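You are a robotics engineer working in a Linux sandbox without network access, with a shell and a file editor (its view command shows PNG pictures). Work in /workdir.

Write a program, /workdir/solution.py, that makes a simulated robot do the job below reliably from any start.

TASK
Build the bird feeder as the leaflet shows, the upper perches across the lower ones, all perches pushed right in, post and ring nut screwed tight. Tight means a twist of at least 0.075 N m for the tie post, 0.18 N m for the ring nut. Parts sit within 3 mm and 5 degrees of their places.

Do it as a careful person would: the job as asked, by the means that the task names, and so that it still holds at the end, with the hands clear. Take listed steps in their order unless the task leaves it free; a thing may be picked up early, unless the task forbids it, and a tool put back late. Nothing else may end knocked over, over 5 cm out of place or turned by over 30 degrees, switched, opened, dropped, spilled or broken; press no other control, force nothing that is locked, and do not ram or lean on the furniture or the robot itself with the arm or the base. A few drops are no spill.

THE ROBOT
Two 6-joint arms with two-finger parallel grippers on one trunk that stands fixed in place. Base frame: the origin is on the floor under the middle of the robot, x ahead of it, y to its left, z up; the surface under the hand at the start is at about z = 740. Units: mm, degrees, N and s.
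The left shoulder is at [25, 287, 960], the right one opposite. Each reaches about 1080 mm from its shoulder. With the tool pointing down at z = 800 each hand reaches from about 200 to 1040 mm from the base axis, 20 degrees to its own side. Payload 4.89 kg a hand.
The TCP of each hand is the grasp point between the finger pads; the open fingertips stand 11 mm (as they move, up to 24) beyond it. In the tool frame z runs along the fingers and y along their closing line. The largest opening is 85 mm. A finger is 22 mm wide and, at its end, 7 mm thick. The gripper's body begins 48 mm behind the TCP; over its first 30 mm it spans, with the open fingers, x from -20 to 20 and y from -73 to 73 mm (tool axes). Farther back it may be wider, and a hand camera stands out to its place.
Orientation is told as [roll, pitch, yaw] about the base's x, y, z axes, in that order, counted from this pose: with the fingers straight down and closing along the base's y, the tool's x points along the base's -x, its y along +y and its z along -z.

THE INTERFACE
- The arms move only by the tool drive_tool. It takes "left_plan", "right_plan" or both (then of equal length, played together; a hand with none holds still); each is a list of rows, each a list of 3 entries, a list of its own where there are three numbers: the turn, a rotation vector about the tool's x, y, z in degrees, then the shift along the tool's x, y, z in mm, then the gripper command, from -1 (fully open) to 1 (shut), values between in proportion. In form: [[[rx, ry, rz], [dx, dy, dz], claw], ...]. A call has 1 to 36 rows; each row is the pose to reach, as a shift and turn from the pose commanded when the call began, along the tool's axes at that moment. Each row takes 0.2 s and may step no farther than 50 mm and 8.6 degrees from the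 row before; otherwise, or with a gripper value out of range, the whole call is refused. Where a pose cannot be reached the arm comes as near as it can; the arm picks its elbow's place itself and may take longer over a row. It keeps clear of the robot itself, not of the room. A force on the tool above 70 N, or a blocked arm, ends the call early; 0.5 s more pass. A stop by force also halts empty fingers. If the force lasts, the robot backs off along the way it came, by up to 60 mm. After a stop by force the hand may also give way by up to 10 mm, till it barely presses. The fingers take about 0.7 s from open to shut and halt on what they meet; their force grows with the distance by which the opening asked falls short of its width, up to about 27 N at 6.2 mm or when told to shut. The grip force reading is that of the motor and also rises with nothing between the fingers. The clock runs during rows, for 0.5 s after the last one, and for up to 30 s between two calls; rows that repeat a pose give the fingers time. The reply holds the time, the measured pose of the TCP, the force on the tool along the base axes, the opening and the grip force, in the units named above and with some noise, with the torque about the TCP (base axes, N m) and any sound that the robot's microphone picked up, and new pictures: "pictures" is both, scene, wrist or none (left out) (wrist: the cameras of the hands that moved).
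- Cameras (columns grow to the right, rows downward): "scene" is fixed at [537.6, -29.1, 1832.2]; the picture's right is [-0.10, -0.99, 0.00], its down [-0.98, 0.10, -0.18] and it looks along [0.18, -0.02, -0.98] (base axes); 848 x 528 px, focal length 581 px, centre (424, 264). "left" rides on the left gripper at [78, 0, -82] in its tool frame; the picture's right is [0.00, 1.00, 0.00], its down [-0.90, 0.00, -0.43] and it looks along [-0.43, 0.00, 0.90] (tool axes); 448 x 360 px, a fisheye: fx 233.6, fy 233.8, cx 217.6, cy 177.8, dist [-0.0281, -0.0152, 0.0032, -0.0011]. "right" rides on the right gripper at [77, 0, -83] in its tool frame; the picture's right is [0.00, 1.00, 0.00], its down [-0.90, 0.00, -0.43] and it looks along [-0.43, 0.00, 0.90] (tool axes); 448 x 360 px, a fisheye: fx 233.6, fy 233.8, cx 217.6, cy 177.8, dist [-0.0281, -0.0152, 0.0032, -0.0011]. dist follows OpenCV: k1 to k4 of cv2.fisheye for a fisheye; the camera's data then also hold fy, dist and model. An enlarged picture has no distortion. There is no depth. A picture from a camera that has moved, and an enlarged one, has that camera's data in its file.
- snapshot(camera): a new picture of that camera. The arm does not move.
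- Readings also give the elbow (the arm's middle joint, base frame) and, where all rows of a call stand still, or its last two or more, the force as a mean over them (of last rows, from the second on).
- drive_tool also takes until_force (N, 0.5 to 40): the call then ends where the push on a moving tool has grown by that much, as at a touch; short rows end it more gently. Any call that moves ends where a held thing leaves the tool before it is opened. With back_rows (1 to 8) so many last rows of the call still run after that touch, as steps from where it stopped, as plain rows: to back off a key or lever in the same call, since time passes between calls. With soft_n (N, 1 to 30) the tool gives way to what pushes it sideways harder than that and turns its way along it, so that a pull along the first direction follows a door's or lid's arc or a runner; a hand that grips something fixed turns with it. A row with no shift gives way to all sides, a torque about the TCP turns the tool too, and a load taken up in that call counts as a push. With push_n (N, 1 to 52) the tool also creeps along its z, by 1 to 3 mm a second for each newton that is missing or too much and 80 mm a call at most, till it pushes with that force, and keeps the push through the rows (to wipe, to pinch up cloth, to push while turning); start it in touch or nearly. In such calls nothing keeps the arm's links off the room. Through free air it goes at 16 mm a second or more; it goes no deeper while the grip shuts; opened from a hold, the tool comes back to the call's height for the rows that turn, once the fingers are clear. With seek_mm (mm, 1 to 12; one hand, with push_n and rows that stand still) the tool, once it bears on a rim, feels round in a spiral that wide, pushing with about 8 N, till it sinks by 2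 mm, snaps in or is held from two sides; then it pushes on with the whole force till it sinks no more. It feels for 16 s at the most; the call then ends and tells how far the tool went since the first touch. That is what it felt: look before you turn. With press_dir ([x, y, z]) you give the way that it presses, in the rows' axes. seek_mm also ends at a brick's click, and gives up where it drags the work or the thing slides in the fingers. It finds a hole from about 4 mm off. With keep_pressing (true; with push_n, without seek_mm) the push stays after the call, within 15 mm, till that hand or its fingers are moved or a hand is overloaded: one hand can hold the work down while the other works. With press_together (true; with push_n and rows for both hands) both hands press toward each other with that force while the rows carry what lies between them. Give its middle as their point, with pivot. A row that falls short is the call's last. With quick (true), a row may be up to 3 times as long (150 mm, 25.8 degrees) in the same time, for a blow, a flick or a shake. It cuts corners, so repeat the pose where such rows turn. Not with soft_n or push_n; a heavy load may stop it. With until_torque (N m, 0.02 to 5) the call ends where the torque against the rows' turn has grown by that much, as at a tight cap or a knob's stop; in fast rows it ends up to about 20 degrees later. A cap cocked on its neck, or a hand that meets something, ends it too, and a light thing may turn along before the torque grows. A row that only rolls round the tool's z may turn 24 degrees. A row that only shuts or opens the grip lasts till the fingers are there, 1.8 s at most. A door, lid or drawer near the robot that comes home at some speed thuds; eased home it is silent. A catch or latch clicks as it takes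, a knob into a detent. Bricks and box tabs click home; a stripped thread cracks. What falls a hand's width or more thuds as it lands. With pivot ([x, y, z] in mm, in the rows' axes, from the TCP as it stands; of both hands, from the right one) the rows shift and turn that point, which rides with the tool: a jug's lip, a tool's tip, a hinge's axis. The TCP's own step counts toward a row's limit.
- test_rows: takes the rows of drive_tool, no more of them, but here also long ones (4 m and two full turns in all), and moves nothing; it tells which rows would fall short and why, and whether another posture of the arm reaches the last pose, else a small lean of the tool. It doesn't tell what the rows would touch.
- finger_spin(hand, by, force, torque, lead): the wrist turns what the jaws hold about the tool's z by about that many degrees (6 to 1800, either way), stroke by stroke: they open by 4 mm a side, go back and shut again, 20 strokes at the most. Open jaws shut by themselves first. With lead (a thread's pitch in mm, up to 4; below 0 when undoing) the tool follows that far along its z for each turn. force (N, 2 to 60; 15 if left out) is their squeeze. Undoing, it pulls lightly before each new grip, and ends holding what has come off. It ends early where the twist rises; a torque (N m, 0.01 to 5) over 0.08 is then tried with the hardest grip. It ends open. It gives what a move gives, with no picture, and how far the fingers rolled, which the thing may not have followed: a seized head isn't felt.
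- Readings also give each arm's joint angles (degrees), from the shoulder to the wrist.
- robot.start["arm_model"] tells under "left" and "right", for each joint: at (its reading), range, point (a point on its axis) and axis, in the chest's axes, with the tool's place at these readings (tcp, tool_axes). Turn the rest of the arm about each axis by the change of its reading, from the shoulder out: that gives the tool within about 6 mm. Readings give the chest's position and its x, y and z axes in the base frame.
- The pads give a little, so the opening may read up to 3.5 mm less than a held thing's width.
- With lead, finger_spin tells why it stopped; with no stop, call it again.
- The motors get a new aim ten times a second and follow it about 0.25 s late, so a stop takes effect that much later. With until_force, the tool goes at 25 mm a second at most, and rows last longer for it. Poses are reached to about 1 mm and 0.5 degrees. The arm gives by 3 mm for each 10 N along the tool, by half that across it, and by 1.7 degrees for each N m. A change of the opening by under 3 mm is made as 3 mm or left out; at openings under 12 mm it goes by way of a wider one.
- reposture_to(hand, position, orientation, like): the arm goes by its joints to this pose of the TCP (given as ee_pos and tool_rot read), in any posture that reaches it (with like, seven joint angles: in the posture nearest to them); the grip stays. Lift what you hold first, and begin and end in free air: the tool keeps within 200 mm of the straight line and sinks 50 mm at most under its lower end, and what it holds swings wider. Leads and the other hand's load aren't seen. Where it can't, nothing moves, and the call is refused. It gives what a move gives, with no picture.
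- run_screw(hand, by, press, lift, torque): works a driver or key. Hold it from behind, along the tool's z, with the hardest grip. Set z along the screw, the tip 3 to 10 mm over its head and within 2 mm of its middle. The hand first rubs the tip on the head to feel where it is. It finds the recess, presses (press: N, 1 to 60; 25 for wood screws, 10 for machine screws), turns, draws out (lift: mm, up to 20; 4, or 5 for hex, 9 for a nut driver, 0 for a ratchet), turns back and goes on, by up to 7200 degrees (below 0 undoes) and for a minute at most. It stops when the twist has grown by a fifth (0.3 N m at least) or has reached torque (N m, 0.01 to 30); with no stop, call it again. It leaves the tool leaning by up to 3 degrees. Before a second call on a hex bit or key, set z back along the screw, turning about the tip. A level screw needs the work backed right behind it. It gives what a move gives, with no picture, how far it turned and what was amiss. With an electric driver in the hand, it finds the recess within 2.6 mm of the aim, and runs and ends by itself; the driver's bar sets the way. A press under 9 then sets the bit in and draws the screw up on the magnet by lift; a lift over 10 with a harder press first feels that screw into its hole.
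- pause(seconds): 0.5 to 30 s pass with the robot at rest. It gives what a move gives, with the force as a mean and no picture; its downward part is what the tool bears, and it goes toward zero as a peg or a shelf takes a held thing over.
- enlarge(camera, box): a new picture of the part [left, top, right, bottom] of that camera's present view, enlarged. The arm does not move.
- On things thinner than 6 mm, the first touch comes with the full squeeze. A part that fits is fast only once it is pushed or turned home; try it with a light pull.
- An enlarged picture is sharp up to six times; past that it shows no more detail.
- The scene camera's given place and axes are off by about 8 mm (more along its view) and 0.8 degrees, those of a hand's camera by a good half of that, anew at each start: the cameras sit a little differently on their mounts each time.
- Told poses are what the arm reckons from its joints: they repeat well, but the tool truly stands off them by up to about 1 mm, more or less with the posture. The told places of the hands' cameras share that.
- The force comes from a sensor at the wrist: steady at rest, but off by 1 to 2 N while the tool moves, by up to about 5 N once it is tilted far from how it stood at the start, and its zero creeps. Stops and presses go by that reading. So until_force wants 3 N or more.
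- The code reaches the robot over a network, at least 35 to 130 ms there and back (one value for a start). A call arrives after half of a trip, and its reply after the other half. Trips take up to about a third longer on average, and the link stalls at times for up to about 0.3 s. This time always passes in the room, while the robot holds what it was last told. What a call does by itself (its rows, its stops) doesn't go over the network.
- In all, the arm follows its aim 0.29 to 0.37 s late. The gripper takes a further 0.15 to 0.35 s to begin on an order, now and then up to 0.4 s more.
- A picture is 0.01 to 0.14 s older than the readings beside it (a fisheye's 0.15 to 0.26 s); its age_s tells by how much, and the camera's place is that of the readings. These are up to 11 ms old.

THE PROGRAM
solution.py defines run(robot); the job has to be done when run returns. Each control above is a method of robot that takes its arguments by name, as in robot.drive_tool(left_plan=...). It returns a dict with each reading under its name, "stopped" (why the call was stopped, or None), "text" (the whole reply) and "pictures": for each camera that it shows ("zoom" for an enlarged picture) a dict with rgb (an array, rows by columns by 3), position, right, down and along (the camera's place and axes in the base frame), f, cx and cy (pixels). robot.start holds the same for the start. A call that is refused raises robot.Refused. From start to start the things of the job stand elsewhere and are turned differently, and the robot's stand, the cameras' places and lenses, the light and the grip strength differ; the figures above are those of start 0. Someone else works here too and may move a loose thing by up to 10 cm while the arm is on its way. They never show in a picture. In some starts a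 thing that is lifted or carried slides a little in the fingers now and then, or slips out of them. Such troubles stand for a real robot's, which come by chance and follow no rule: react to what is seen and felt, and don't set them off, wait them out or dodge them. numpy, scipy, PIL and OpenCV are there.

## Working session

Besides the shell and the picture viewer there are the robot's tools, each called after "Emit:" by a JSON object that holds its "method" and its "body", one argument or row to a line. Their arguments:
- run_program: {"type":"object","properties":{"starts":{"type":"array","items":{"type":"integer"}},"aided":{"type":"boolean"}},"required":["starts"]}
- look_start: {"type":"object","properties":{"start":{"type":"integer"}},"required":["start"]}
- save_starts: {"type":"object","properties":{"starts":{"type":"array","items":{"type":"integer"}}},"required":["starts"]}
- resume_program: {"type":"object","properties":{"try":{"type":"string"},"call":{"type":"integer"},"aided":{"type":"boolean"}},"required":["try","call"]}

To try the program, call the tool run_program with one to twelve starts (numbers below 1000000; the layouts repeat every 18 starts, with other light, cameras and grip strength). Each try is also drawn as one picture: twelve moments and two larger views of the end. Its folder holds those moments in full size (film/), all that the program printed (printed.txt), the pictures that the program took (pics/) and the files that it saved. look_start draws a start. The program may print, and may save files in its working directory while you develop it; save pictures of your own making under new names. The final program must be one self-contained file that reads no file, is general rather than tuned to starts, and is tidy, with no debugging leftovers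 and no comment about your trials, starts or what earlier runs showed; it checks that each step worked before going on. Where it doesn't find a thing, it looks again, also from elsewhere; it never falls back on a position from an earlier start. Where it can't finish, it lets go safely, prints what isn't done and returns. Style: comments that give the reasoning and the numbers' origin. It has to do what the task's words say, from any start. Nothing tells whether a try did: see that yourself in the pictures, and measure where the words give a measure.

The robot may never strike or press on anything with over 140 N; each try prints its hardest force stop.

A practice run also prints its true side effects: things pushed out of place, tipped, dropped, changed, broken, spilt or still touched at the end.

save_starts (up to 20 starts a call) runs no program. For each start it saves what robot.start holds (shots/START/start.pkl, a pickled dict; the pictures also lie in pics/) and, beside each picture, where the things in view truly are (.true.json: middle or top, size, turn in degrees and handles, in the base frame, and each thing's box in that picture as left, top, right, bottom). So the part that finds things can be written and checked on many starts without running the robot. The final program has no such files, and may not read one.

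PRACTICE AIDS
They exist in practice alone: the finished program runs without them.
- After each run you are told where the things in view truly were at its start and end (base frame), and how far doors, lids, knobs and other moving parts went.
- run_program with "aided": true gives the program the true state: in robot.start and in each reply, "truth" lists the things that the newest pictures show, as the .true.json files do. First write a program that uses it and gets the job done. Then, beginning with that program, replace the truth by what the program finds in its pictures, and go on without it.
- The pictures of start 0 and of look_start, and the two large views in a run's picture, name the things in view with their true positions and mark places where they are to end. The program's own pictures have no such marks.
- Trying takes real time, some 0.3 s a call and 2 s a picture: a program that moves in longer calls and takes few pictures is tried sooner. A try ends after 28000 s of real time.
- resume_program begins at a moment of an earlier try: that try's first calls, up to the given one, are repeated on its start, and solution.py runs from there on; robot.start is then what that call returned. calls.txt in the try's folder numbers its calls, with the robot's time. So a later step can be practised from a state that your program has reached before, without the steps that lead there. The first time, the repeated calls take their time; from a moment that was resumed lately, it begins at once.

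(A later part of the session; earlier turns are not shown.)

```bash
cd /workdir; cat src/d_arm.py src/e_plan.py
```

```text
# ---------------------------------------------------------------------- arms
# Link lengths are those of robot.start["arm_model"]; the right arm is the left one's mirror image.
# The program works out the joints itself, so that it knows where the wrist and forearm go.

LEFT, RIGHT = 1, -1
DOWN = np.diag([-1.0, 1, -1])
PAN = np.array([60, 420, 960.0])
STRAIGHT = np.array([[-1.0, 0, 0], [0, 0, -1], [0, -1, 0]])  # the tool's axes with all joints at zero
# The joints' ranges less a margin; that also keeps the elbow and the wrist off their singular postures.
LOWEST, HIGHEST = np.array([[-120, -85, 14, -55, 22, -166], [120, 105, 155, 262, 158, 166]])
BALL = 56  # radius of the balls that enclose the arm's links
WIDEST = 85


class Trouble(Exception):
    """Something did not go as planned; the step is tried again after a new look."""


def swivel(axis, degrees):
    a, K = np.radians(degrees)[..., None, None], np.cross(np.eye(3), axis)
    return np.eye(3) + np.sin(a) * K + (1 - np.cos(a)) * (K @ K)


def mirror(side, poses):
    flip = np.array([1, side, 1, 1])
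    return poses * flip * flip[:, None]


def joints_for(side, tools):
    """Joint angles, elbow up, for any array of tool poses; NaN where the arm does not reach."""
    tools = mirror(side, tools)
    x, y, z = np.moveaxis(tools[..., :3, 3] - 242 * tools[..., :3, 2] - PAN, -1, 0)
    with np.errstate(invalid="ignore"):
        out = np.sqrt(x * x + y * y - 134 ** 2)
        pan = -np.arctan2(y, x) - np.arctan2(134, out)
        R = swivel(Z, np.degrees(pan)) @ tools[..., :3, :3] @ STRAIGHT
        pitch = np.arctan2(R[..., 0, 1], R[..., 2, 1])
        u, v = out - 100 * np.cos(pitch), z + 100 * np.sin(pitch)
        elbow = np.arccos((u * u + v * v - 425 ** 2 - 392 ** 2) / (2 * 425 * 392))
        lift = np.arctan2(u, v) - np.arctan2(392 * np.sin(elbow), 425 + 392 * np.cos(elbow))
        q = np.degrees(np.stack([pan, lift, elbow, (lift + elbow - pitch + 1.3) % (2 * np.pi) - 1.3,
                                 np.arccos(R[..., 1, 1]), np.arctan2(R[..., 1, 0], -R[..., 1, 2])], -1))
    return np.where(((q > LOWEST) & (q < HIGHEST)).all(-1, keepdims=True), q, np.nan)


def forward(side, q):
    """The tool's pose and the centres of the arm's balls, for any array of joint angles."""
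    pan, lift, elbow, pitch, yaw, roll = np.moveaxis(q, -1, 0)
    plane = swivel(Z, -pan)
    upper, fore, link = (plane @ swivel(Y, a) for a in (lift, lift + elbow, lift + elbow - pitch))
    R = link @ swivel(X, yaw) @ swivel(Y, roll) @ STRAIGHT
    aside = 134 * plane[..., 1]
    legs = [(425 * upper[..., 2], 5), (aside, 2), (392 * fore[..., 2], 6), (-aside, 2), (100 * link[..., 0], 2), (50 * R[..., 2], 1)]
    balls = (PAN - aside)[..., None, :] + np.cumsum(np.stack([leg / n for leg, n in legs for _ in range(n)], -2), -2)
    tools = np.zeros(pan.shape + (4, 4))
    tools[..., :3, :3], tools[..., :3, 3], tools[..., 3, 3] = R, balls[..., -1, :] + 192 * R[..., 2], 1
    return mirror(side, tools), balls * [1, side, 1]


def fingertip(gap):
    """How far the fingertips stand beyond the TCP: 11 mm when open, 24 mm when nearly shut."""
    return 24 - 13 * (max(gap / 2 - 4.6, 0) / 37.9) ** 2.1


def hand_boxes(narrow, wide):
    """(low, high) corners, in tool axes and on the +y side, of the hand as it moves between two openings."""
    inner, outer, near, far = narrow / 2, wide / 2, fingertip(wide), fingertip(narrow)
    return np.array([[(-11, inner, near - 37.5), (11, outer + 7.5, far)],  # pad
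                     [(-8, inner + 7, near - 37.5), (8, outer + 15, far - 12)],  # back of the finger
                     [(-19.5, inner + 1.5, near - 60), (19.5, outer + 31, far - 38.5)],  # knuckle
                     [(-20, -75, -85), (20, 61 + .28 * outer, -48)],  # palm and linkage
                     [(-38, -38, -142), (38, 38, -78)],  # body
                     [(37, -21, -125), (111, 21, -69)]])  # camera


@lru_cache(None)
def hand_shape(gap):
    return Shape(mirrored([block(*box.T) for box in hand_boxes(gap, gap)[:5]], 1), step=8)


def eased(steps):
    """Shares of a way that is so many full steps long, with shorter steps at both ends."""
    n = int(steps) + 3 if steps > 2 else int(steps) + 1
    weights = np.minimum(np.minimum(np.arange(n), np.arange(n)[::-1]) + 1, 3)
    return np.cumsum(weights) / weights.sum()


class Arm:
    """One arm with its hand and camera.

    load: the thing it holds. taken, hold: that thing's pose in tool axes, as it was gripped and as it was last seen.
    goal: where it is to go, in the dish's axes.
    width: the opening that the jaws shut to. aimed: where the tool would stand if nothing pushed on it.
    """

    def __init__(self, robot, side):
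        self.robot, self.side, self.name = robot, side, "left" if side == LEFT else "right"
        self.read(robot.start)
        self.asked = self.width = self.gap
        self.load = self.taken = self.hold = self.goal = None
        self.lens = {key: value for key, value in robot.start["pictures"][self.name].items() if key != "rgb"}
        self.camera = inv(self.tool) @ Picture.told(robot.start["pictures"][self.name]).camera
        self.mount = np.eye(4)  # from the camera's told place to its true one, in tool axes

    def read(self, reply):
        position, angles, joints, self.force, self.torque = (np.array(reply[f"{self.name}_{key}"]) for key in (
            "ee_pos", "tool_rot", "joint angles", "contact_force", "wrist_torque"))
        self.gap = float(reply[f"{self.name}_finger_gap"])
        self.tool = self.aimed = pose(Rotation.from_euler("xyz", angles, degrees=True).as_matrix() @ DOWN, position)
        self.joints = np.delete(joints, 2)  # the third reading is a joint that this arm does not have
        return reply

    def drive(self, poses, **options):
        """Goes through the poses; returns the last reply."""
        while True:
            # In free air the rows are reckoned from the measured pose, so that errors do not add up.
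            rows = [six(inv(self.aimed if self.is_pressing else self.tool) @ T) for T in poses[:36]]
            # Past half a turn a rotation vector flips, so a new call begins before that.
            rows = list(itertools.takewhile(lambda row: norm(row[3:]) < 170, rows))
            claw = float(np.clip(1 - 2 * self.asked / WIDEST, -1, 1))
            plan = [[row[3:].tolist(), row[:3].tolist(), claw] for row in rows]
            reply = self.read(self.robot.drive_tool(**{self.name + "_plan": plan}, **options))
            reached, poses = poses[len(rows) - 1], poses[len(rows):]
            if not reply["stopped"] and "push_n" not in options:
                self.aimed = reached
            if self.load:
                self.load.pose = self.tool @ self.hold
                if self.is_empty:
                    raise Trouble(f"the {self.load.kind.name} slipped out of the {self.name} hand")
            if reply["stopped"] or not poses or not self.is_at(reached, 6):
                return reply

    @property
    def hand(self):
        """The hand as something that hides things from a camera."""
        return hand_shape(round(self.gap)), self.tool

    @property
    def is_empty(self):
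        return self.gap < self.width - 5

    @property
    def is_pressing(self):
        """The arm gives by 1.5 to 3 mm for each 10 N, so that a push shows as a lag behind its aim."""
        return 1.5 < norm((self.aimed - self.tool)[:3, 3]) < 25 and norm(self.force) > 5

    @property
    def grasp(self):
        """The present hold on the load, in the form that grasps_of gives."""
        return inv(self.hold)[None], np.array([self.width]), np.zeros(1)

    def is_at(self, target, mm):
        off = six(inv(self.tool) @ target)
        return norm(off[:3]) < mm and norm(off[3:]) < 1.4

    def line(self, target, step):
        """Poses along the straight way to a target; rows may be 50 mm and 8.6 degrees long, and these stay under that."""
        way = six(inv(self.tool) @ target)
        return [self.tool @ motion(way * share) for share in eased(max(norm(way[:3]) / step, norm(way[3:]) / 7))]

    def follow(self, poses):
        """Moves through free air. The last pose is repeated so that the arm is at rest when it is read."""
        reply = self.drive(poses + poses[-1:])
        if reply["stopped"] or not self.is_at(poses[-1], 8):
            raise Trouble(f"the {self.name} arm was stopped on its way ({reply['stopped'] or 'fell short'})")

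    def move(self, target, step=25):
        self.follow(self.line(target, step))

    def feel(self, target, force, step):
        """Moves until the push has grown by force; returns the mm that are left of the way."""
        way = unit(target[:3, 3] - self.tool[:3, 3])
        self.drive(self.line(target, step), until_force=force)
        return float((target[:3, 3] - self.tool[:3, 3]) @ way)

    def grip(self, gap):
        if self.is_pressing:
            # The push is eased off first, or the hand would lunge as it lets go.
            self.drive([self.tool] * 2)
        self.asked, self.aimed = gap, self.tool
        self.drive([self.tool])

    def open_to(self, gap):
        if self.asked == 0 or abs(gap - self.gap) > 2:
            self.grip(gap)

    def seek(self, way, width, force):
        """Pushes along a way and feels round for a hole."""
        self.drive([self.tool] * 2, push_n=force, seek_mm=width, press_dir=(way @ self.tool[:3, :3]).tolist())

    def picture(self, point, radius):
        """An enlarged picture of what is within radius of a point."""
        x, y, z = apply(inv(self.tool @ self.mount @ self.camera), point)
        off_axis = np.arctan2(np.hypot(x, y), z)
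        bent = off_axis * (1 + np.dot(self.lens["dist"], off_axis ** np.array([2, 4, 6, 8])))
        middle = np.array([self.lens["cx"], self.lens["cy"]]) + self.lens["f"] * bent * unit(np.array([x, y]))
        # A box of under 75 px would be enlarged more than six times, which shows no more.
        half = np.clip(self.lens["f"] * np.arctan(radius / norm([x, y, z])), 38, 150)
        middle = np.clip(middle, half, np.array([448, 360]) - half)
        box = np.r_[middle - half, middle + half].astype(int).tolist()
        told = Picture.told(self.robot.enlarge(camera=self.name, box=box)["pictures"]["zoom"])
        return told.seen_from(about(self.tool, self.mount) @ told.camera)
# ------------------------------------------------------------------ planning

STANDOFF = 65  # this far ahead of the TCP a part is in the middle of the hand camera's picture
OPEN = 11  # the jaws open this much wider than what they take: 5 mm a side, several times the error of a look
TRANSIT = 835  # above the tallest loose part but the post, in case something lies where it was not seen


class Thing:
    """A part and where it is. home is its place in the dish's axes once it is built in, and done tells that it was checked there."""

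    def __init__(self, kind, at):
        self.kind, self.pose, self.home, self.done = kind, at, None, False

    @property
    def middle(self):
        return apply(self.pose, self.kind.shape.middle)

    @property
    def lowest(self):
        return apply(self.pose, self.kind.shape.corners)[:, 2].min()

    @property
    def cloud(self):
        return apply(self.pose, self.kind.shape.skin)


def box_distance(points, boxes):
    """For each point, how far it is outside the nearest box (a little less near corners)."""
    points, low, high = np.ascontiguousarray(points.T), boxes[:, 0, :, None], boxes[:, 1, :, None]
    return np.maximum(low - points, points - high).max(1).min(0)


def hand_distance(points, tool, boxes):
    points = apply(inv(tool), points)
    points[:, 1] = np.abs(points[:, 1])
    return box_distance(points, boxes)


def swept(boxes):
    """The boxes as they come in along the tool's z from the standoff."""
    return boxes - np.array([Z * STANDOFF, Z * 0])


def box_corners(boxes):
    corners = np.vstack([block(*box.T) for box in boxes])
    return np.vstack([corners, corners * [1, -1, 1]])


def arm_cloud(side, tool, gap):
    """Points all over an arm and its hand, for the other one to keep clear of."""
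    points = [apply(tool, hand_shape(round(gap)).skin), apply(tool, block((37, 62, 87, 111), (-21, 0, 21), (-125, -97, -69)))]
    q = joints_for(side, tool)
    if not np.isnan(q[0]):
        points.append((forward(side, q)[1][:, None] + BALL * unit(block(*[(-3, -1, 1, 3)] * 3))).reshape(-1, 3))
    return np.vstack(points)


class Room:
    """What an arm has to keep clear of: clouds of points, the table top, and the wall at the table's left end."""

    def __init__(self, clouds, wall):
        self.points, self.wall = np.vstack(clouds), wall
        self.tree = cKDTree(self.points)
        cells, cell_of = np.unique(np.round(self.points / 20), axis=0, return_inverse=True)
        self.cells, self.cell_of = cells * 20, cell_of.ravel()

    def _nearest(self, distance, enough):
        # No point is more than 18 mm from the middle of its cell, so most cells need no closer look.
        return distance(self.points[(distance(self.cells) < enough + 18)[self.cell_of]]).min(initial=enough)

    def hand_slack(self, tool, boxes, enough):
        return self._nearest(lambda points: hand_distance(points, tool, boxes), enough)

    def load_slack(self, shape, at, enough):
        box = np.array([[shape.corners.min(0), shape.corners.max(0)]])
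        return self._nearest(lambda points: box_distance(apply(inv(at), points), box), enough)

    def arm_slack(self, balls, enough):
        apart = self.tree.query(balls, distance_upper_bound=BALL + enough)[0].min()
        return min(apart, balls[:, 2].min() - TRAY, self.wall - balls[:, 1].max(), BALL + enough) - BALL


@lru_cache(None)
def grasps_of(kind):
    """Ways to hold a kind of part: the tool's poses in the part's axes, the widths, and how poor each hold is."""
    shape, found = kind.shape, []
    for closing, width, best in kind.pinches:
        u, tip = np.roll(closing, 1), fingertip(width)
        face = best + block(np.arange(-35, 36.0), np.arange(-35, 36.0), (0,)) @ np.array([u, np.cross(closing, u), closing])
        for side, depth in itertools.product((-1, 1), (-.45, .45)):
            face = face[shape.distance(face + closing * side * (width / 2 + depth)) * depth > 0]
        step = float(np.clip(np.sqrt(len(face)) / 8, 2, 6))
        offsets = list(itertools.product(np.arange(-4, 5) * step, np.arange(-30, 16, step)))
        # Nothing else of the part may come within 1.5 mm of the hand, on the way in or when it has shut.
        boxes = np.vstack([hand_boxes(width + 4, width + 4), swept(hand_boxes(width + OPEN, width + OPEN))]) + [[-1.5], [1.5]]
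        for degrees, roll in itertools.product(range(0, 360, 15), (1, -1)):
            along = rot(closing * degrees) @ u
            frame = pose(np.c_[np.cross(closing * roll, along), closing * roll, along], best)
            touch, choices = apply(inv(frame), face)[:, ::2], []
            for offset in offsets:
                on = touch - offset
                on = on[(np.abs(on[:, 0]) < 10) & (on[:, 1] < tip - 1) & (on[:, 1] > tip - 34)]
                if len(on) > min(.15 * len(face), 100):
                    x, z = on.mean(0)
                    # Good: a wide patch, near the best place, on the middle of the pad's front half.
                    choices.append((7 / np.sqrt(on.var(0).sum()) + 6 / np.sqrt(len(on)) + norm([x, z] + np.array(offset)) / 14
                                    + abs(x) / 8 + max(tip - z - 15, 0) / 8 + max(6 - tip + z, 0) / 2, offset))
            depths = set()
            for cost, (x, z) in sorted(choices):
                tool = frame @ shift([x, 0, z])
                key = (z, np.sign(x) if abs(x) > step else 0)
                if key not in depths and cost < min(choices)[0] + 2 and hand_distance(shape.skin, tool, boxes).min() > 0:
                    depths.add(key)
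                    found.append((tool, width, cost))
    return tuple(np.array(column) for column in zip(*found))


class Site:
    """A place where a hand is to hold a part.

    poses: the part's poses to choose from. way: motions that the held part goes through, the first being none.
    floor: how low a finger may go. extra(tools): a further cost, if any. bias: a cost for each of the poses.
    """

    def __init__(self, poses, way, room, floor=TRAY, extra=None, bias=0):
        self.poses, self.way, self.room = np.array(poses), np.array(way), room
        self.floor, self.extra, self.bias = floor, extra, bias

    def path(self, tools):
        return np.concatenate([(tools @ shift(-Z * STANDOFF))[..., None, :, :], self.way @ tools[..., None, :, :]], -3)

    def strain(self, side, tools, widths):
        """The part of the cost that can be had for all tool poses at once: reach, joint limits, height above the floor."""
        cost = np.full(tools.shape[:2], np.inf)
        for width in np.unique(widths):
            pick = (tools[..., 2, 2] < -.2) & (widths == width)[:, None]
            T = tools[pick]
            q = joints_for(side, self.path(T))
            heights = T[:, 2, :3] @ box_corners(hand_boxes(width, width + OPEN)).T + T[:, 2, 3:]
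            low = heights.min(1, initial=np.inf)
            c = (np.maximum(1 - np.minimum(q - LOWEST, HIGHEST - q) / 18, 0) ** 2).sum(2).max(1, initial=0) * 2
            c += np.maximum(TRAY + 2.5 - low, 0) / 2 + (1 + T[:, 2, 2]) ** 2 * 2 + np.abs(q[:, 1, 5]) / 600
            c += self.extra(T) if self.extra else 0
            smooth = np.abs(np.diff(q, axis=1)).max((1, 2), initial=0) < 100
            cost[pick] = np.where(smooth & (low > self.floor + 1), c, np.inf)
        return cost + self.bias

    def crowding(self, side, tool, width, least=1):
        """The rest of the cost: it rises as hand or arm come within 8 mm of anything, and they have to keep the least."""
        path = self.path(tool)
        empty, holding = swept(hand_boxes(width, width + OPEN)), hand_boxes(width, width)
        # The palm and the camera are known less well than the fingers, and move more when the tool turns.
        empty[3:] += [[-3], [3]]
        holding[3:] += [[-3], [3]]
        slack = self.room.arm_slack(forward(side, joints_for(side, path))[1].reshape(-1, 3), 30) / 3
        for k, T in enumerate(path[1:]):
            if slack > least:
                slack = min(slack, self.room.hand_slack(T, holding if k else empty, 8))
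        return (8 - min(slack, 8)) ** 2 / 12 if slack > least else np.inf


def choose(side, grasps, sites, limit=np.inf):
    """The grasp that suits all the sites best: (cost, width, tool pose at each site, number of the pose taken there).

    None if there is none under the limit. Clearances are slow to reckon, so only the front runner's are.
    """
    holds, widths, poor = grasps
    tools = [site.poses[None] @ holds[:, None] for site in sites]
    costs = [site.strain(side, T, widths) for site, T in zip(sites, tools)]
    done = [np.zeros(cost.shape, bool) for cost in costs]
    total = poor + sum(cost.min(1) for cost in costs)
    for _ in range(8000):
        g = total.argmin()
        if not total[g] < limit:
            break
        taken = [int(cost[g].argmin()) for cost in costs]
        open_ = [s for s, v in enumerate(taken) if not done[s][g, v]]
        if not open_:
            return float(total[g]), float(widths[g]), [T[g, v] for T, v in zip(tools, taken)], taken
        s, v = open_[0], taken[open_[0]]
        done[s][g, v] = True
        # A grasp is chosen with a mm to spare, so that it still serves when it has turned out a little otherwise.
        costs[s][g, v] += sites[s].crowding(side, tools[s][g, v], widths[g], int(len(holds) > 1))
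        total[g] = poor[g] + sum(cost[g].min() for cost in costs)
    return None


def handiness(side, grasps, site, poses):
    """For each pose in which a part might lie in the open, the cost of taking it from there to a site."""
    holds, widths, poor = grasps
    tools = site.poses[None] @ holds[:, None]
    strains = site.strain(side, tools, widths)
    costs = poor + strains.min(1)
    for g in np.flatnonzero(np.isfinite(costs)):
        costs[g] += site.crowding(side, tools[g, strains[g].argmin()], widths[g])
    best = np.argsort(costs)[:150]
    lying = Site(poses, [np.eye(4)], None).strain(side, poses[None] @ holds[best, None], widths[best])
    return (costs[best, None] + lying).min(0)


def route(arm, target, room, front, margin=25):
    """Poses from where an arm is to a target, by straight runs in joint space between a few trial postures.

    The way keeps margin mm from everything and stays above TRANSIT, except close to its ends. What the hand
    carries stays over the table (behind x = front), where it can be picked up again if it slips.
    """
    side, ends = arm.side, np.array([arm.tool, target])
    q_ends = joints_for(side, ends)
    if np.isnan(q_ends[0, 0]):
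        q_ends[0] = arm.joints
    if np.isnan(q_ends[1, 0]):
        raise Trouble(f"the {arm.name} arm does not reach where it should go")
    boxes = hand_boxes(arm.gap, arm.gap)
    corners = box_corners(boxes)
    if arm.load:
        corners = np.vstack([corners, apply(arm.hold, arm.load.kind.shape.corners)])

    def slack(tool, balls):
        points = apply(tool, corners)
        least = min(room.hand_slack(tool, boxes, margin), room.arm_slack(balls, margin), room.wall - points[:, 1].max())
        if arm.load:
            least = min(least, room.load_slack(arm.load.kind.shape, tool @ arm.hold, margin))
        return np.array([least - margin, points[:, 2].min() - TRANSIT, tool[0, 3] - front - 20 if arm.load else 0])

    short = [np.minimum(slack(T, balls), 0) - 2 for T, balls in zip(*forward(side, q_ends))]

    def is_free(q):
        tool, balls = forward(side, q)
        away = [np.maximum(norm(tool[:3, 3] - T[:3, 3]) - np.array([35, 0, 0]), 0) for T in ends]
        allowed = [np.minimum(s + np.array([.25, .5, .2]) * mm, 0) for s, mm in zip(short, away)]
        return (slack(tool, balls) >= np.minimum(*allowed)).all()

    def length(a, b):
        """In rows: joint speeds that keep the tool under 40 mm and 7 degrees a row."""
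        return np.sqrt((((b - a) / [2.5, 3, 4, 7, 7, 7]) ** 2).sum(-1))

    def run(a, b, steps):
        return a + (b - a) * steps[:, None]

    random = np.random.default_rng(0)
    vias = [shift(Z * up - unit(np.r_[T[:2, 3] - PAN[:2] * [1, side], 0]) * back) @ T
            for T in ends for up in (0, 50, 110, 190, 280) for back in (0, 70, 150) if up or back]
    nodes = np.vstack([q_ends, joints_for(side, np.array(vias))])
    nodes = nodes[~np.isnan(nodes[:, 0])]
    checked = {}
    for extra in (0, 40, 120):
        a, b = nodes[random.integers(len(nodes), size=(2, extra))]
        blends = np.clip(a + (b - a) * random.random((extra, 6)) + random.normal(0, [4, 6, 8, 15, 15, 15], (extra, 6)), LOWEST, HIGHEST)
        nodes = np.vstack([nodes] + [q for q in blends if is_free(q)])
        graph = length(nodes[:, None], nodes) + 1
        while True:
            for (i, j), free in checked.items():
                if not free:
                    graph[i, j] = graph[j, i] = np.inf
            distance, before = dijkstra(graph, indices=1, return_predecessors=True)
            if np.isinf(distance[0]):
                break
            chain = [0]
            while chain[-1] != 1:
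                chain.append(int(before[chain[-1]]))
            for i, j in zip(chain, chain[1:]):
                if (i, j) not in checked:
                    steps = np.linspace(0, 1, int(2.5 * graph[i, j]) + 2)[1:]
                    checked[i, j] = all(is_free(q) for q in random.permutation(run(nodes[i], nodes[j], steps)))
                if not checked[i, j]:
                    break
            else:
                return rows_along(side, nodes[chain], ends)
    if margin > 10:
        return route(arm, target, room, front - 100, margin - 8)
    raise Trouble(f"there is no free way for the {arm.name} arm")


def rows_along(side, postures, ends):
    """Tool poses, a row apart, along straight runs between postures; they slow down at each corner."""
    poses = []
    for a, b in zip(postures, postures[1:]):
        fine = forward(side, np.linspace(a, b, 30))[0]
        steps = np.abs([norm(six(inv(A) @ B).reshape(2, 3), axis=1) for A, B in zip(fine, fine[1:])]) / [40, 7]
        poses += list(forward(side, a + (b - a) * eased(steps.max() * 29)[:, None])[0])
    return poses[:-1] + [ends[1]]
```

```bash
cd /workdir; cat src/f_bench.py
```

```text
# ----------------------------------------------------------------- the bench
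# What lies where, and how that is found out.

def level(T):
    """A pose with its lean taken out."""
    return pose(rot(Z * np.degrees(np.arctan2(T[1, 0], T[0, 0]))), T[:3, 3])


def on_table(T):
    return shift(Z * (TABLE - T[2, 3])) @ level(T)


def parking(arm):
    """Before the table, out of the scene camera's view of it."""
    return pose(DOWN, [350, 400 * arm.side, 980])


def farness(tools, target):
    """A cost for tool poses: 1 for each 100 mm or 60 degrees from a target."""
    cosine = (np.einsum("...ij,ij", tools[..., :3, :3], target[:3, :3]) - 1) / 2
    return norm(tools[..., :3, 3] - target[:3, 3], axis=-1) / 100 + np.degrees(np.arccos(np.clip(cosine, -1, 1))) / 60


class Bench:
    def __init__(self, robot):
        self.robot = robot
        self.left, self.right = self.arms = Arm(robot, LEFT), Arm(robot, RIGHT)
        self.things, self.dish, self.table = [], None, None
        self.scene_fix = np.eye(4)  # from the scene camera's told place to its true one
        self.calibrated = False
        self.steadying = None  # the arm that holds the feeder
        self.missed = []  # (kind, place) of parts that turned out not to be there
        self.shunned = []  # tool poses at which taking hold went wrong

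    def other(self, arm):
        return self.right if arm is self.left else self.left

    def nearer_arm(self, point):
        return self.left if point[1] > 0 else self.right

    def built(self, kind=None):
        """The feeder's parts, lowest first."""
        things = [thing for thing in self.things if thing.home is not None and kind in (None, thing.kind)]
        return sorted(things, key=lambda thing: thing.home[2, 3])

    def loose(self, kind):
        held = [arm.load for arm in self.arms]
        return [thing for thing in self.things if thing.kind is kind and thing.home is None and thing not in held]

    def is_on_feeder(self, thing):
        return np.abs(apply(inv(self.dish.pose), thing.middle)[:2]).max() < 45

    def cradles(self, things=None):
        """The stretches of rack under the perches."""
        return [Thing(CRADLE, level(perch.pose)) for perch in self.loose(PERCH)
                if abs(perch.lowest - RACK_TOP) < 4.5 and perch in (things or self.things)]

    def holders(self, thing):
        """The holder that a thing stands in, as a list."""
        return [holder for holder in self.loose(HOLDER) if thing.kind is POST and near_alike(POST, holder.pose, thing.pose, 15, 15)]

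    def forget(self, thing):
        self.missed.append((thing.kind, thing.middle))
        self.things = [other for other in self.things if other not in [thing] + self.holders(thing)]

    def set_feeder(self, dish_pose):
        for thing in self.built():
            thing.pose = dish_pose @ thing.home

    def room(self, arm, without=(), more=()):
        """The obstacles for an arm. Unless it holds the feeder, the other arm is parked before this one moves."""
        other = self.other(arm)
        clouds = [thing.cloud for thing in self.things + self.cradles() if thing is not arm.load and thing not in without]
        clouds.append(arm_cloud(other.side, other.tool if other is self.steadying else parking(other), other.gap))
        return Room(clouds + list(more), self.table.wall)

    def travel(self, arm, target):
        other = self.other(arm)
        if other is not self.steadying and not other.is_at(parking(other), 15):
            clouds = [arm_cloud(arm.side, arm.tool, arm.gap)]
            other.follow(route(other, parking(other), self.room(other, more=clouds), 0))
        if not arm.is_at(target, 2):
            arm.follow(route(arm, target, self.room(arm), self.table.front if target[0, 3] > 400 else 0))

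    # -- looking over the table

    def mosaic(self):
        """The scene camera's view, enlarged four times over in sixteen tiles."""
        height, width = np.array(self.robot.start["pictures"]["scene"]["rgb"].shape[:2]) // 4
        tiles = [[self.robot.enlarge(camera="scene", box=[int(b) for b in (width * i, height * j, width * (i + 1), height * (j + 1))])
                  ["pictures"]["zoom"] for i in range(4)] for j in range(4)]
        told = Picture.told({**tiles[0][0], "rgb": np.vstack([np.hstack([tile["rgb"] for tile in row]) for row in tiles])})
        return told.seen_from(self.scene_fix @ told.camera)

    def first_look(self):
        """Finds the dish, the table and the parts, and learns how the three cameras really sit."""
        for arm in self.arms:
            if self.table:
                self.travel(arm, parking(arm))
            else:
                # Nothing is known yet, so the hands go back no lower than they are.
                arm.move(shift(Z * max(arm.tool[2, 3] - 980, 0)) @ parking(arm), 40)
                arm.move(parking(arm), 40)
        picture = self.mosaic()
        fits = find(picture, DISH, 1, [], lambda point, margin: 450 < point[0] < 1300 and abs(point[1]) < 700)
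        if not fits:
            raise Trouble("the dish is not to be seen")
        self.dish = Thing(DISH, on_table(fits[0].pose))
        self.dish.home = np.eye(4)
        picture = self.fix_scene(picture, fits[0].pose)
        self.things, self.table = [self.dish], Table(picture, self.dish.middle)
        self.seek(picture, [LEAFLET, POST])
        seen = self.dish.pose
        left, right = (self.calibrate(arm) for arm in self.arms)
        apart = six(inv(left) @ right)
        if norm(apart) > 4:
            raise Trouble("the two hands' cameras disagree about the dish")
        self.dish.pose = on_table(left @ motion(apart / 2))
        picture = self.fix_scene(picture, seen)
        self.things, self.table = [self.dish], Table(picture, self.dish.middle)
        self.seek(picture, KINDS)
        self.calibrated = True

    def fix_scene(self, picture, seen):
        """Moves the scene camera so that the dish, seen near one pose, comes to lie where it is known to be."""
        near = picture.around(apply(seen, DISH.shape.middle), 130)
        fit = locate(near, DISH.shape, pose(self.dish.pose[:3, :3], seen[:3, 3]), shift(seen[:3, 3]), [3, 3, 12, .5, .5, 1.5])
        change = self.dish.pose @ inv(fit.pose)
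        self.scene_fix = change @ self.scene_fix
        return picture.seen_from(change @ picture.camera)

    def seek(self, picture, kinds, hands=()):
        """Looks in a picture for those parts of the given kinds that are not accounted for."""
        def within(kind, point, margin):
            if kind is LEAFLET and not self.table.end + 250 < point[1] < self.table.wall - 250:
                return False  # the wall and the sink beside the table are as white
            misled = sum(other is kind and norm((place - point)[:2]) < 15 for other, place in self.missed)
            return self.table.holds(point, margin) and misled < 2 + len(hands)

        for kind in kinds:
            for sought in (HOLDER, POST) if kind is POST else (kind,):
                wanted = kind.count - sum(thing.kind is kind for thing in self.things)
                known = [(thing.kind.shape, thing.pose) for thing in self.things + self.cradles()] + [arm.hand for arm in hands]
                for fit in find(picture, sought, wanted, known, partial(within, kind)) if wanted else ():
                    self.things += [Thing(kind, fit.pose)] + [Thing(HOLDER, fit.pose)] * (sought is HOLDER)

    def survey(self):
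        """Looks over the table again: keeps what is where it was, and seeks the rest."""
        for arm in self.arms:
            self.travel(arm, parking(arm))
        picture = self.mosaic()
        members = [(thing.kind.shape, thing.home) for thing in self.built() if not thing.kind.shape.clear]
        feeder = Kind("feeder", 1, "green", Shape(members=members), turns(Z, 1), [Z], [])
        near = picture.around(apply(self.dish.pose, feeder.shape.middle), feeder.shape.radius + 30)
        fit = locate(near, feeder.shape, self.dish.pose, shift(self.dish.pose[:3, 3]), [5, 5, 2, .2, .2, 3], tries=10, keep=2)
        if fit.score < LIKELY:
            fit = max(find(picture, feeder, 1, [], self.table.holds) + [fit], key=lambda fit: fit.score)
        if fit.score < .2:
            raise Trouble("the feeder is not to be seen")
        self.set_feeder(on_table(fit.pose))
        for thing in [thing for kind in KINDS for thing in self.loose(kind) if not self.is_on_feeder(thing)]:
            seen = (self.holders(thing) + [thing])[0]
            near = picture.around(seen.middle, seen.kind.shape.radius + 25)
            fit = self.refit(near, seen, [3, 3, 3, 2, 2, 2])
            if fit.score > LIKELY + .06:
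                thing.pose = seen.pose = fit.pose
            elif fit.count > .5 * len(near.lines(seen.kind.shape, seen.pose)[0]):
                # It is gone, unless something else hides it from this camera.
                self.things = [other for other in self.things if other not in (thing, seen)]
        self.seek(picture, KINDS)

    def views_of(self, arm, point, distance):
        """The free and reachable tool poses that have a point in the middle of the hand camera's picture."""
        room, views = self.room(arm), []
        for yaw, tilt, roll in itertools.product(range(-100, 101, 25), (-15, 0, 20, 45), (-20, 0, 20)):
            R = rot(Z * yaw) @ rot(X * roll) @ rot(-Y * tilt) @ DOWN
            tool = pose(R, point - R @ apply(arm.camera, Z * distance))
            q = joints_for(arm.side, tool)
            if not np.isnan(q[0]) and min(room.hand_slack(tool, hand_boxes(0, WIDEST), 40), room.arm_slack(forward(arm.side, q)[1], 40)) > 39:
                views.append(tool)
        return np.array(views).reshape(-1, 4, 4)

    def scout(self, kind):
        """Seeks a part with the hands' cameras, from where one was last missed outward."""
        table, last = self.table, ([self.dish.middle] + [place for other, place in self.missed if other is kind])[-1]
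        spots = block(table.front + np.array([80, 220, 360]), np.arange(table.end + 70, table.wall, 140), (TRAY,))
        for spot in sorted(spots, key=lambda spot: norm((spot - last)[:2])):
            arm = self.nearer_arm(spot)
            views = self.views_of(arm, spot, 290)
            if len(views):
                self.travel(arm, views[(farness(views, arm.tool) - 8 * (views @ arm.camera)[:, 2, 2] ** 2).argmin()])
                self.seek(arm.picture(spot, 125), [kind], [arm])
                if self.loose(kind):
                    return
        raise Trouble(f"a {kind.name} is not to be found")

    # -- looking closely

    def calibrate(self, arm):
        """Views the dish from five sides. The mount is right if all views agree; returns the dish's pose."""
        views = self.views_of(arm, self.dish.middle, 270)
        if len(views) < 5:
            raise Trouble(f"the {arm.name} arm cannot view the dish")
        views = views[views[:, 2, 2] < -.8] if (views[:, 2, 2] < -.8).sum() > 12 else views
        chosen = [views[farness(views, pose(DOWN, self.dish.middle)).argmin()]]
        while len(chosen) < 5:
            chosen.append(views[np.min([farness(views, tool) for tool in chosen], axis=0).argmax()])
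        seen, dish = [], self.dish.pose
        for tool in sorted(chosen, key=lambda tool: joints_for(arm.side, tool)[5]):
            self.travel(arm, tool)
            doubt = 8 if seen else 14
            picture = arm.picture(dish[:3, 3], 100 + 2 * doubt)
            fit = locate(picture, DISH.shape, dish, shift(dish[:3, 3]), [doubt, doubt, 6, 1, 1, 1.5], [arm.hand])
            if fit.score < LIKELY:
                raise Trouble("the dish is not where it was")
            dish = fit.pose
            seen.append((arm.tool, dish))
        flat = on_table(dish)

        def errors(x):
            # Told poses are good to about half a mm and 0.15 degrees, the mounts to 6 mm and 0.6 degrees.
            apart = [six(inv(flat @ motion(x[6:])) @ about(tool, motion(x[:6])) @ T) / [.5, .5, .5, .15, .15, .15] for tool, T in seen]
            return np.r_[np.ravel(apart), x[:6] / [6, 6, 6, .6, .6, .6], x[8:11] / [.5, .1, .1]]

        solved = least_squares(errors, np.zeros(12))
        if np.abs(solved.fun).max() > 6:
            raise Trouble(f"the {arm.name} camera's views of the dish disagree")
        arm.mount = motion(solved.x[:6]) @ arm.mount
        return flat @ motion(solved.x[6:])

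    def refit(self, picture, thing, sigma, frame=None, hands=(), expected=None):
        """The Fit of a thing near its known (or another) pose, leaving out what other things and the hands hide."""
        shape, sight = thing.kind.shape, unit(thing.middle - picture.eye)
        expected = thing.pose if expected is None else expected
        blockers = [arm.hand for arm in self.arms if arm in hands or arm is self.steadying]
        for other in self.things:
            aside = norm(np.cross(other.middle - thing.middle, sight))
            if other is not thing and not other.kind.shape.clear and aside < other.kind.shape.radius + shape.radius:
                if {other.kind, thing.kind} != {POST, HOLDER}:
                    blockers.append((other.kind.shape, other.pose))
        frame = shift(apply(expected, shape.middle)) if frame is None else frame
        roll = 0
        if thing.kind is NUT:
            # Gripping or spinning leaves its ring at any angle. That is allowed for in the fit, but not passed on.
            roll = six(inv(expected) @ locate(picture, shape, expected, expected, [2, 2, 2, 2, 2, 55], blockers).pose)[5]
        fit = locate(picture, shape, expected @ turn(Z * roll), frame, sigma, blockers, tries=16, keep=3)
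        fit.pose = fit.pose @ turn(Z * -roll)
        return fit

    def settle(self, picture, thing, fit, hands):
        """One view tells little of a part's distance. If the part lies flat, the height of its floor tells the rest."""
        shape, middle = thing.kind.shape, apply(fit.pose, thing.kind.shape.middle)
        up = max((fit.pose[:3, :3] @ up for up in thing.kind.ups), key=lambda up: up[2])
        flat = about(shift(middle), turn(unit(np.cross(up, Z)) * angle(up, Z))) @ fit.pose
        lowest, sight, fits = apply(flat, shape.corners)[:, 2].min(), unit(middle - picture.eye), []
        for floor in {HOLDER: [TRAY], PERCH: [RACK_TOP, TRAY, TABLE]}.get(thing.kind, [TRAY, TABLE]):
            if angle(up, Z) < 5 and abs(floor - lowest) < 7:
                expected = shift(sight * (floor - lowest) / min(sight[2], -.3)) @ flat
                fits.append(self.refit(picture, thing, [2, 2, .3, .3, .3, 2], None, hands, expected))
        return max([other for other in fits if other.score > .87 * fit.score], key=lambda other: other.score, default=fit)

    def look_at_part(self, arm, thing):
        """Measures a loose part and its neighbours from nearby."""
        # The post's ends hardly show, so it is measured by its holder.
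        seen = (self.holders(thing) + [thing])[0]
        kind, radius = seen.kind, seen.kind.shape.radius
        picture = arm.picture(seen.middle, radius + 15)
        fit = self.refit(picture, seen, [4, 4, 4, 4, 4, 4], hands=[arm])
        if len(kind.ups) > 2 and (radius < 30 or fit.score < SURE):
            # From above, a small part's ways of lying are easily mixed up.
            known = [(other.kind.shape, other.pose) for other in self.things if other is not thing]
            rival = recognise(picture, kind, kind.ups, thing.middle, known + [arm.hand])
            if rival and rival.merit > fit.score - .05 and not near_alike(kind, rival.pose, fit.pose, 3, 6):
                fit = max(fit, self.refit(picture, thing, [2] * 6, None, [arm], rival.pose), key=lambda fit: fit.score)
        if not fit.holds:
            self.forget(thing)
            raise Trouble(f"a {thing.kind.name} is not where it was")
        thing.pose = seen.pose = self.settle(picture, seen, fit, [arm]).pose
        neighbours = [other for k in (ROOF, COLLAR, PORT, NUT, WASHER, TUBE) for other in self.loose(k) if other is not thing
                      and norm(other.middle - thing.middle) < min(radius, 45) + other.kind.shape.radius + 25]
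        if neighbours and seen is thing:
            picture = arm.picture(thing.middle, 120)
            for other in neighbours:
                fit = self.refit(picture, other, [3, 3, 3, 2, 2, 2], hands=[arm])
                if fit.score > LIKELY and fit.count > 150:
                    other.pose = fit.pose

    def look_at_feeder(self, arm, member, doubt, spot=None, radius=None):
        """Measures one of the feeder's parts (or just a spot of it) and moves the rest along; returns the Fit."""
        spot = member.middle if spot is None else spot
        picture = arm.picture(spot, (radius or member.kind.shape.radius) + 2 * doubt)
        fit = self.refit(picture, member, [doubt, doubt, 1.5, .4, .4, .7 * doubt], shift(spot), [arm])
        if fit.holds:
            self.set_feeder(fit.pose @ inv(member.home))
        return fit

    def look_at_dish(self, arm):
        fit = self.look_at_feeder(arm, self.dish, 3)
        # From some poses the hand or the roof hides the dish, and then the picture says nothing against it.
        if fit.count > 120 and not fit.holds:
            raise Trouble("the feeder is not where it was")

    def look_at_load(self, arm):
        """Measures how the held part sits. The pads fix it along their closing line, and against all turns but one."""
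        thing, pads = arm.load, arm.tool @ shift(Z * 12)
        # Of the post only the foot matters, and that is far from the pads.
        picture = arm.picture(*((thing.pose[:3, 3], 45) if thing.kind is POST else (thing.middle, thing.kind.shape.radius + 8)))
        fit = self.refit(picture, thing, [.6, .5, .6, .5, 1, .5], pads, [arm], arm.tool @ arm.taken)
        slid = self.refit(picture, thing, [1, .7, 1, 1, 3, 1] if thing.kind is POST else [5, .7, 5, 2, 8, 2], pads, [arm])
        if slid.holds and slid.score > fit.score + .04:
            fit, arm.taken = slid, inv(arm.tool) @ slid.pose
        # If it cannot be made out, it is taken to sit as it did; the moves that follow go by touch.
        if fit.holds:
            thing.pose, arm.hold = fit.pose, inv(arm.tool) @ fit.pose
```

```bash
cd /workdir; cat src/g_hands.py; cat src/i_run.py
```

```text
# ------------------------------------------------------------------ handling
# The moves that every step is made of.

def from_above(height, width):
    """The one grasp that can spin a round part: along its axis, with the fingertips at that height on it."""
    return np.array([pose(DOWN, Z * (height + fingertip(width)))]), np.array([width]), np.zeros(1)


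SPIN_GRASP = {POST: from_above(166, 13), NUT: from_above(3, 24)}


class Hands(Bench):
    def close_on(self, arm, tool, width):
        """From the standoff, goes in and shuts the jaws."""
        arm.open_to(width + OPEN)
        arm.move(tool @ shift(-Z * STANDOFF))
        if arm.feel(tool, 5, 5) > 2.5:
            self.shunned.append(tool)
            arm.move(tool @ shift(-Z * STANDOFF))
            raise Trouble("a finger met something on its way in")
        arm.grip(0)
        # The pads give, so the opening may read up to 3.5 mm under the width.
        if not width - 4.5 < arm.gap < width + 2:
            self.shunned.append(tool)
            shut = arm.gap
            self.let_go(arm, max(width, shut))
            raise Trouble(f"the jaws shut to {shut:.0f} mm on a part of {width:.0f} mm")
        arm.width = arm.gap

    def let_go(self, arm, width=None):
        arm.load = arm.goal = None
        arm.open_to(min((width or arm.width) + OPEN, WIDEST))
        if self.steadying is arm:
            self.steadying = None
        arm.move(arm.tool @ shift(-Z * STANDOFF), 12)

    def wariness(self, tools):
        """A cost for grasps that are like one that went wrong."""
        return sum((4 * (farness(tools, tool) < .2) for tool in self.shunned), np.zeros(len(tools)))

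    def reach_for(self, arm, plan_for, look):
        """Goes to the standoff of a plan, looks, and plans again, until what it sees from there bears the plan out.

        plan_for(extra) plans with a further cost for the tool's poses. Tells whether the hand has taken hold.
        """
        plan = plan_for(self.wariness)
        for looks in range(5):
            if plan is None:
                break
            standoff = plan[2][0] @ shift(-Z * STANDOFF)
            if looks and farness(arm.tool, standoff) < .4:
                self.close_on(arm, plan[2][0], plan[1])
                return True
            self.travel(arm, standoff)
            arm.open_to(plan[1] + OPEN)
            look()
            here = arm.tool @ shift(Z * STANDOFF)
            plan = plan_for(lambda tools: self.wariness(tools) + np.minimum(farness(tools, here), 1) * (2 + 2 * looks))
        return False

    # -- loose parts

    def lying_site(self, arm, thing, extra):
        # What is threaded on the post has to rise over its tip.
        posts = [post for post in self.built(POST) if norm((post.middle - thing.middle)[:2]) < 15]
        rise = max([45] + [apply(post.pose, POST.shape.corners)[:, 2].max() + 15 - thing.lowest for post in posts])
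        lift = [shift(Z * up) for up in np.linspace(0, rise, int(rise / 30) + 2)]
        floor = np.clip(thing.lowest, TABLE, TRAY)
        return Site([thing.pose @ S for S in thing.kind.alike], lift, self.room(arm, [thing]), floor, extra)

    def free_site(self, arm, kind, side, onward=None):
        """Free, flat places near one side of the feeder to lay a part down, best the way up that it is built in.

        onward(poses): what it will cost to go on from each.
        """
        table, radius, lift = self.table, kind.shape.radius, [shift(Z * up) for up in (0, 45)]
        holders = self.loose(HOLDER)
        if kind is POST and holders and arm.load and arm.load.pose[2, 2] > .9:
            return Site([level(holders[0].pose) @ S for S in kind.alike], lift, self.room(arm, holders))
        grid = block(table.xs, table.ys, (0,)).reshape(len(table.xs), -1, 3)
        flat = 4 * np.maximum(*(cv2.distanceTransform(mask.astype(np.uint8), cv2.DIST_L2, 5) for mask in (table.bare, ~table.bare)))
        points = np.vstack([thing.cloud[::4] for thing in self.things + self.cradles() if thing is not arm.load])
        apart = cKDTree(points[:, :2]).query(grid[..., :2], distance_upper_bound=radius + 90)[0]
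        cost = norm(grid[..., :2] - self.dish.pose[:2, 3] - [20, 220 * side], axis=2) / 150 + np.maximum(radius + 90 - apart, 0) / 15
        cost += np.maximum(radius + 20 - flat, 0) / 4
        inside = (grid[..., 0] > table.front + radius + 30) & (grid[..., 0] < table.front + 400) & (grid[..., 1] < table.wall - 150)
        cost[~inside | (grid[..., 1] < table.end + 100) | (flat < .7 * radius) | (apart < radius + 12)] = np.inf
        # Without its holder the post would not stand.
        ups, poses, drops, bias = kind.ups[1:] if kind is POST else kind.ups, [], [], []
        for _ in range(3):
            cell = np.unravel_index(cost.argmin(), cost.shape)
            for up in ups:
                lying = resting_poses(kind, up, TRAY)[0]
                for yaw, S in itertools.product(range(0, 360, 30), kind.alike[::6] if len(kind.alike) == ROUND else kind.alike):
                    poses.append(shift(grid[cell]) @ turn(Z * yaw) @ lying @ S)
                    drops.append(shift(Z * (TABLE - TRAY) * table.bare[cell]))
                    bias.append(cost[cell] + angle(up, Z) / 12)
            cost[norm(grid - grid[cell], axis=2) < 70] = np.inf
        bias = np.array(bias) + (np.minimum(onward(np.array(poses)), 25) if onward else 0)
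        return Site(np.array(drops) @ poses, lift, self.room(arm), TABLE, None, bias)

    def take(self, kind, arms, site_for):
        """Takes the part of a kind, and by the arm, that suits site_for(arm) best; tells whether it did."""
        things = self.loose(kind)
        # One that lies on the feeder is in the way of any other.
        things = [thing for thing in things if self.is_on_feeder(thing)] or things
        best = (np.inf,)
        for arm in arms:
            site = site_for(arm)
            for thing in things:
                plan = choose(arm.side, grasps_of(kind), [self.lying_site(arm, thing, self.wariness), site], best[0] - .3)
                best = (plan[0], arm, thing, site) if plan else best
        if np.isinf(best[0]):
            return False
        _, arm, thing, site = best
        before = thing.pose
        if not self.reach_for(arm, lambda extra: choose(arm.side, grasps_of(kind), [self.lying_site(arm, thing, extra), site]),
                              lambda: self.look_at_part(arm, thing)):
            # Seen from nearby it lies otherwise, so the choice is open again.
            return not np.allclose(before, thing.pose, atol=1.5) and self.take(kind, arms, site_for)
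        lift = self.lying_site(arm, thing, None).way[-1]
        self.things += self.cradles([thing])
        arm.load = thing
        arm.hold = arm.taken = inv(arm.tool) @ thing.pose
        arm.move(lift @ arm.tool, 8)
        return True

    def lay(self, arm, site=None):
        """Puts the load down at a free place."""
        plan = choose(arm.side, arm.grasp, [site or self.free_site(arm, arm.load.kind, arm.side)])
        if plan is None:
            raise Trouble(f"there is no place to put the {arm.load.kind.name} down")
        self.travel(arm, shift(Z * 45) @ plan[2][0])
        # It may be a tray's height lower than it looked.
        arm.feel(shift(Z * (TABLE - TRAY - 4)) @ plan[2][0], 4, 2.5)
        self.let_go(arm)

    def fetch(self, kind, arms, site_for):
        """Gets a part into one of the given hands, held so that it suits site_for(arm); returns the arm and the plan.

        A part that lies badly for that is first laid down in a better way, and both are None.
        """
        def relay_site(arm):
            return self.free_site(arm, kind, arms[0].side, lambda poses: np.min(
                [handiness(hand.side, grasps_of(kind), site_for(hand), poses) for hand in arms], axis=0))

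        if not any(arm.load for arm in self.arms):
            if not self.loose(kind):
                self.free_feeder()
                self.scout(kind)
                return None, None
            if not self.take(kind, arms, site_for):
                self.free_feeder()
                if not self.take(kind, self.arms, relay_site):
                    for thing in self.loose(kind):
                        self.forget(thing)
                    raise Trouble(f"no {kind.name} can be taken")
        arm = self.left if self.left.load else self.right
        plan = arm in arms and arm.load.kind is kind and choose(arm.side, arm.grasp, [site_for(arm)])
        if plan:
            return arm, plan
        self.free_feeder()
        self.lay(arm, relay_site(arm) if arm.load.kind is kind else None)
        return None, None

    # -- the feeder as a whole

    def free_feeder(self):
        if self.steadying:
            self.let_go(self.steadying)

    def hold_feeder(self, arm, member, grasps, way=lambda dish: [np.eye(4)], more=(), cost=lambda tools: 0):
        """Takes hold of one of the feeder's parts, so as to allow the motions way(the dish's pose)."""
        def plan_for(extra):
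            moves = way(self.dish.pose)
            room = self.room(arm, self.built() if len(moves) > 1 else [member], more)
            site = Site([member.pose @ S for S in member.kind.alike], moves, room, TABLE, lambda tools: extra(tools) + cost(tools))
            return choose(arm.side, grasps, [site])

        if arm.load:
            self.lay(arm)
        if not self.reach_for(arm, plan_for, lambda: self.look_at_dish(arm)):
            raise Trouble(f"there is no safe way to take hold of the {member.kind.name}")

    def move_feeder(self, member, grasps, place, yaw, lift):
        """Carries the feeder, just off the table, to a place and a heading."""
        def way(dish):
            swing = (yaw - six(level(dish))[5] + 180) % 360 - 180
            moves = [shift(share * (np.r_[place, 0] - dish[:3, 3] * [1, 1, 0])) @ about(shift(dish[:3, 3]), turn(Z * swing * share))
                     for share in np.linspace(0, 1, 7)]
            return [np.eye(4)] + [shift(Z * lift) @ move for move in moves] + moves[-1:]

        arm = self.nearer_arm(self.dish.middle)
        self.hold_feeder(arm, member, grasps, way)
        hold, poses = inv(arm.tool) @ self.dish.pose, [move @ arm.tool for move in way(self.dish.pose)]
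        steps = [A @ motion(six(inv(A) @ B) * share) for A, B in zip(poses[1:-2], poses[2:-1]) for share in np.arange(1, 6) / 5]
        try:
            arm.follow(arm.line(poses[1], 4) + steps)
        finally:
            arm.feel(shift(Z * (poses[0][2, 3] - 1 - arm.tool[2, 3])) @ arm.tool, 4, 2.5)
            self.set_feeder(on_table(arm.tool @ hold))
            self.let_go(arm)
        self.look_at_dish(arm)

    def face(self, direction, side):
        """Turns the feeder by its post until a direction, given in the dish's axes, points at an arm's side."""
        if angle(self.dish.pose[:3, :3] @ direction, Y * side) > 12:
            self.free_feeder()
            yaw = 90 * side - np.degrees(np.arctan2(direction[1], direction[0]))
            self.move_feeder(self.built(POST)[0], SPIN_GRASP[POST], self.dish.pose[:2, 3], yaw, 7)

    def steady(self, members, more=(), height=None):
        """Has the left hand hold the feeder by one of the given parts, from its own side, and if need be near a height."""
        def cost(tools):
            pads = tools[:, 2, 3] + 10 * tools[:, 2, 2]
            return 3 * np.maximum(.6 + tools[:, 1, 2], 0) + (np.abs(pads - height) / 12 if height else 0)

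        if self.steadying is None:
            plans = [choose(LEFT, grasps_of(member.kind), [Site([member.pose @ S for S in member.kind.alike], [np.eye(4)],
                                                                self.room(self.left, [member], more), TABLE, cost)]) for member in members]
            member = members[int(np.argmin([plan[0] if plan else np.inf for plan in plans]))]
            self.hold_feeder(self.left, member, grasps_of(member.kind), more=more, cost=cost)
            self.steadying = self.left
def run(robot):
    job = Job(robot)
    while job.steps_left() and job.work():
        pass
    try:
        job.finish()
    except (Trouble, robot.Refused) as trouble:
        print(f"clearing the hands: {trouble}")
    left = [name for name, _ in job.steps_left()]
    print("Not done: " + ", ".join(left) if left else "The feeder is built.")
```

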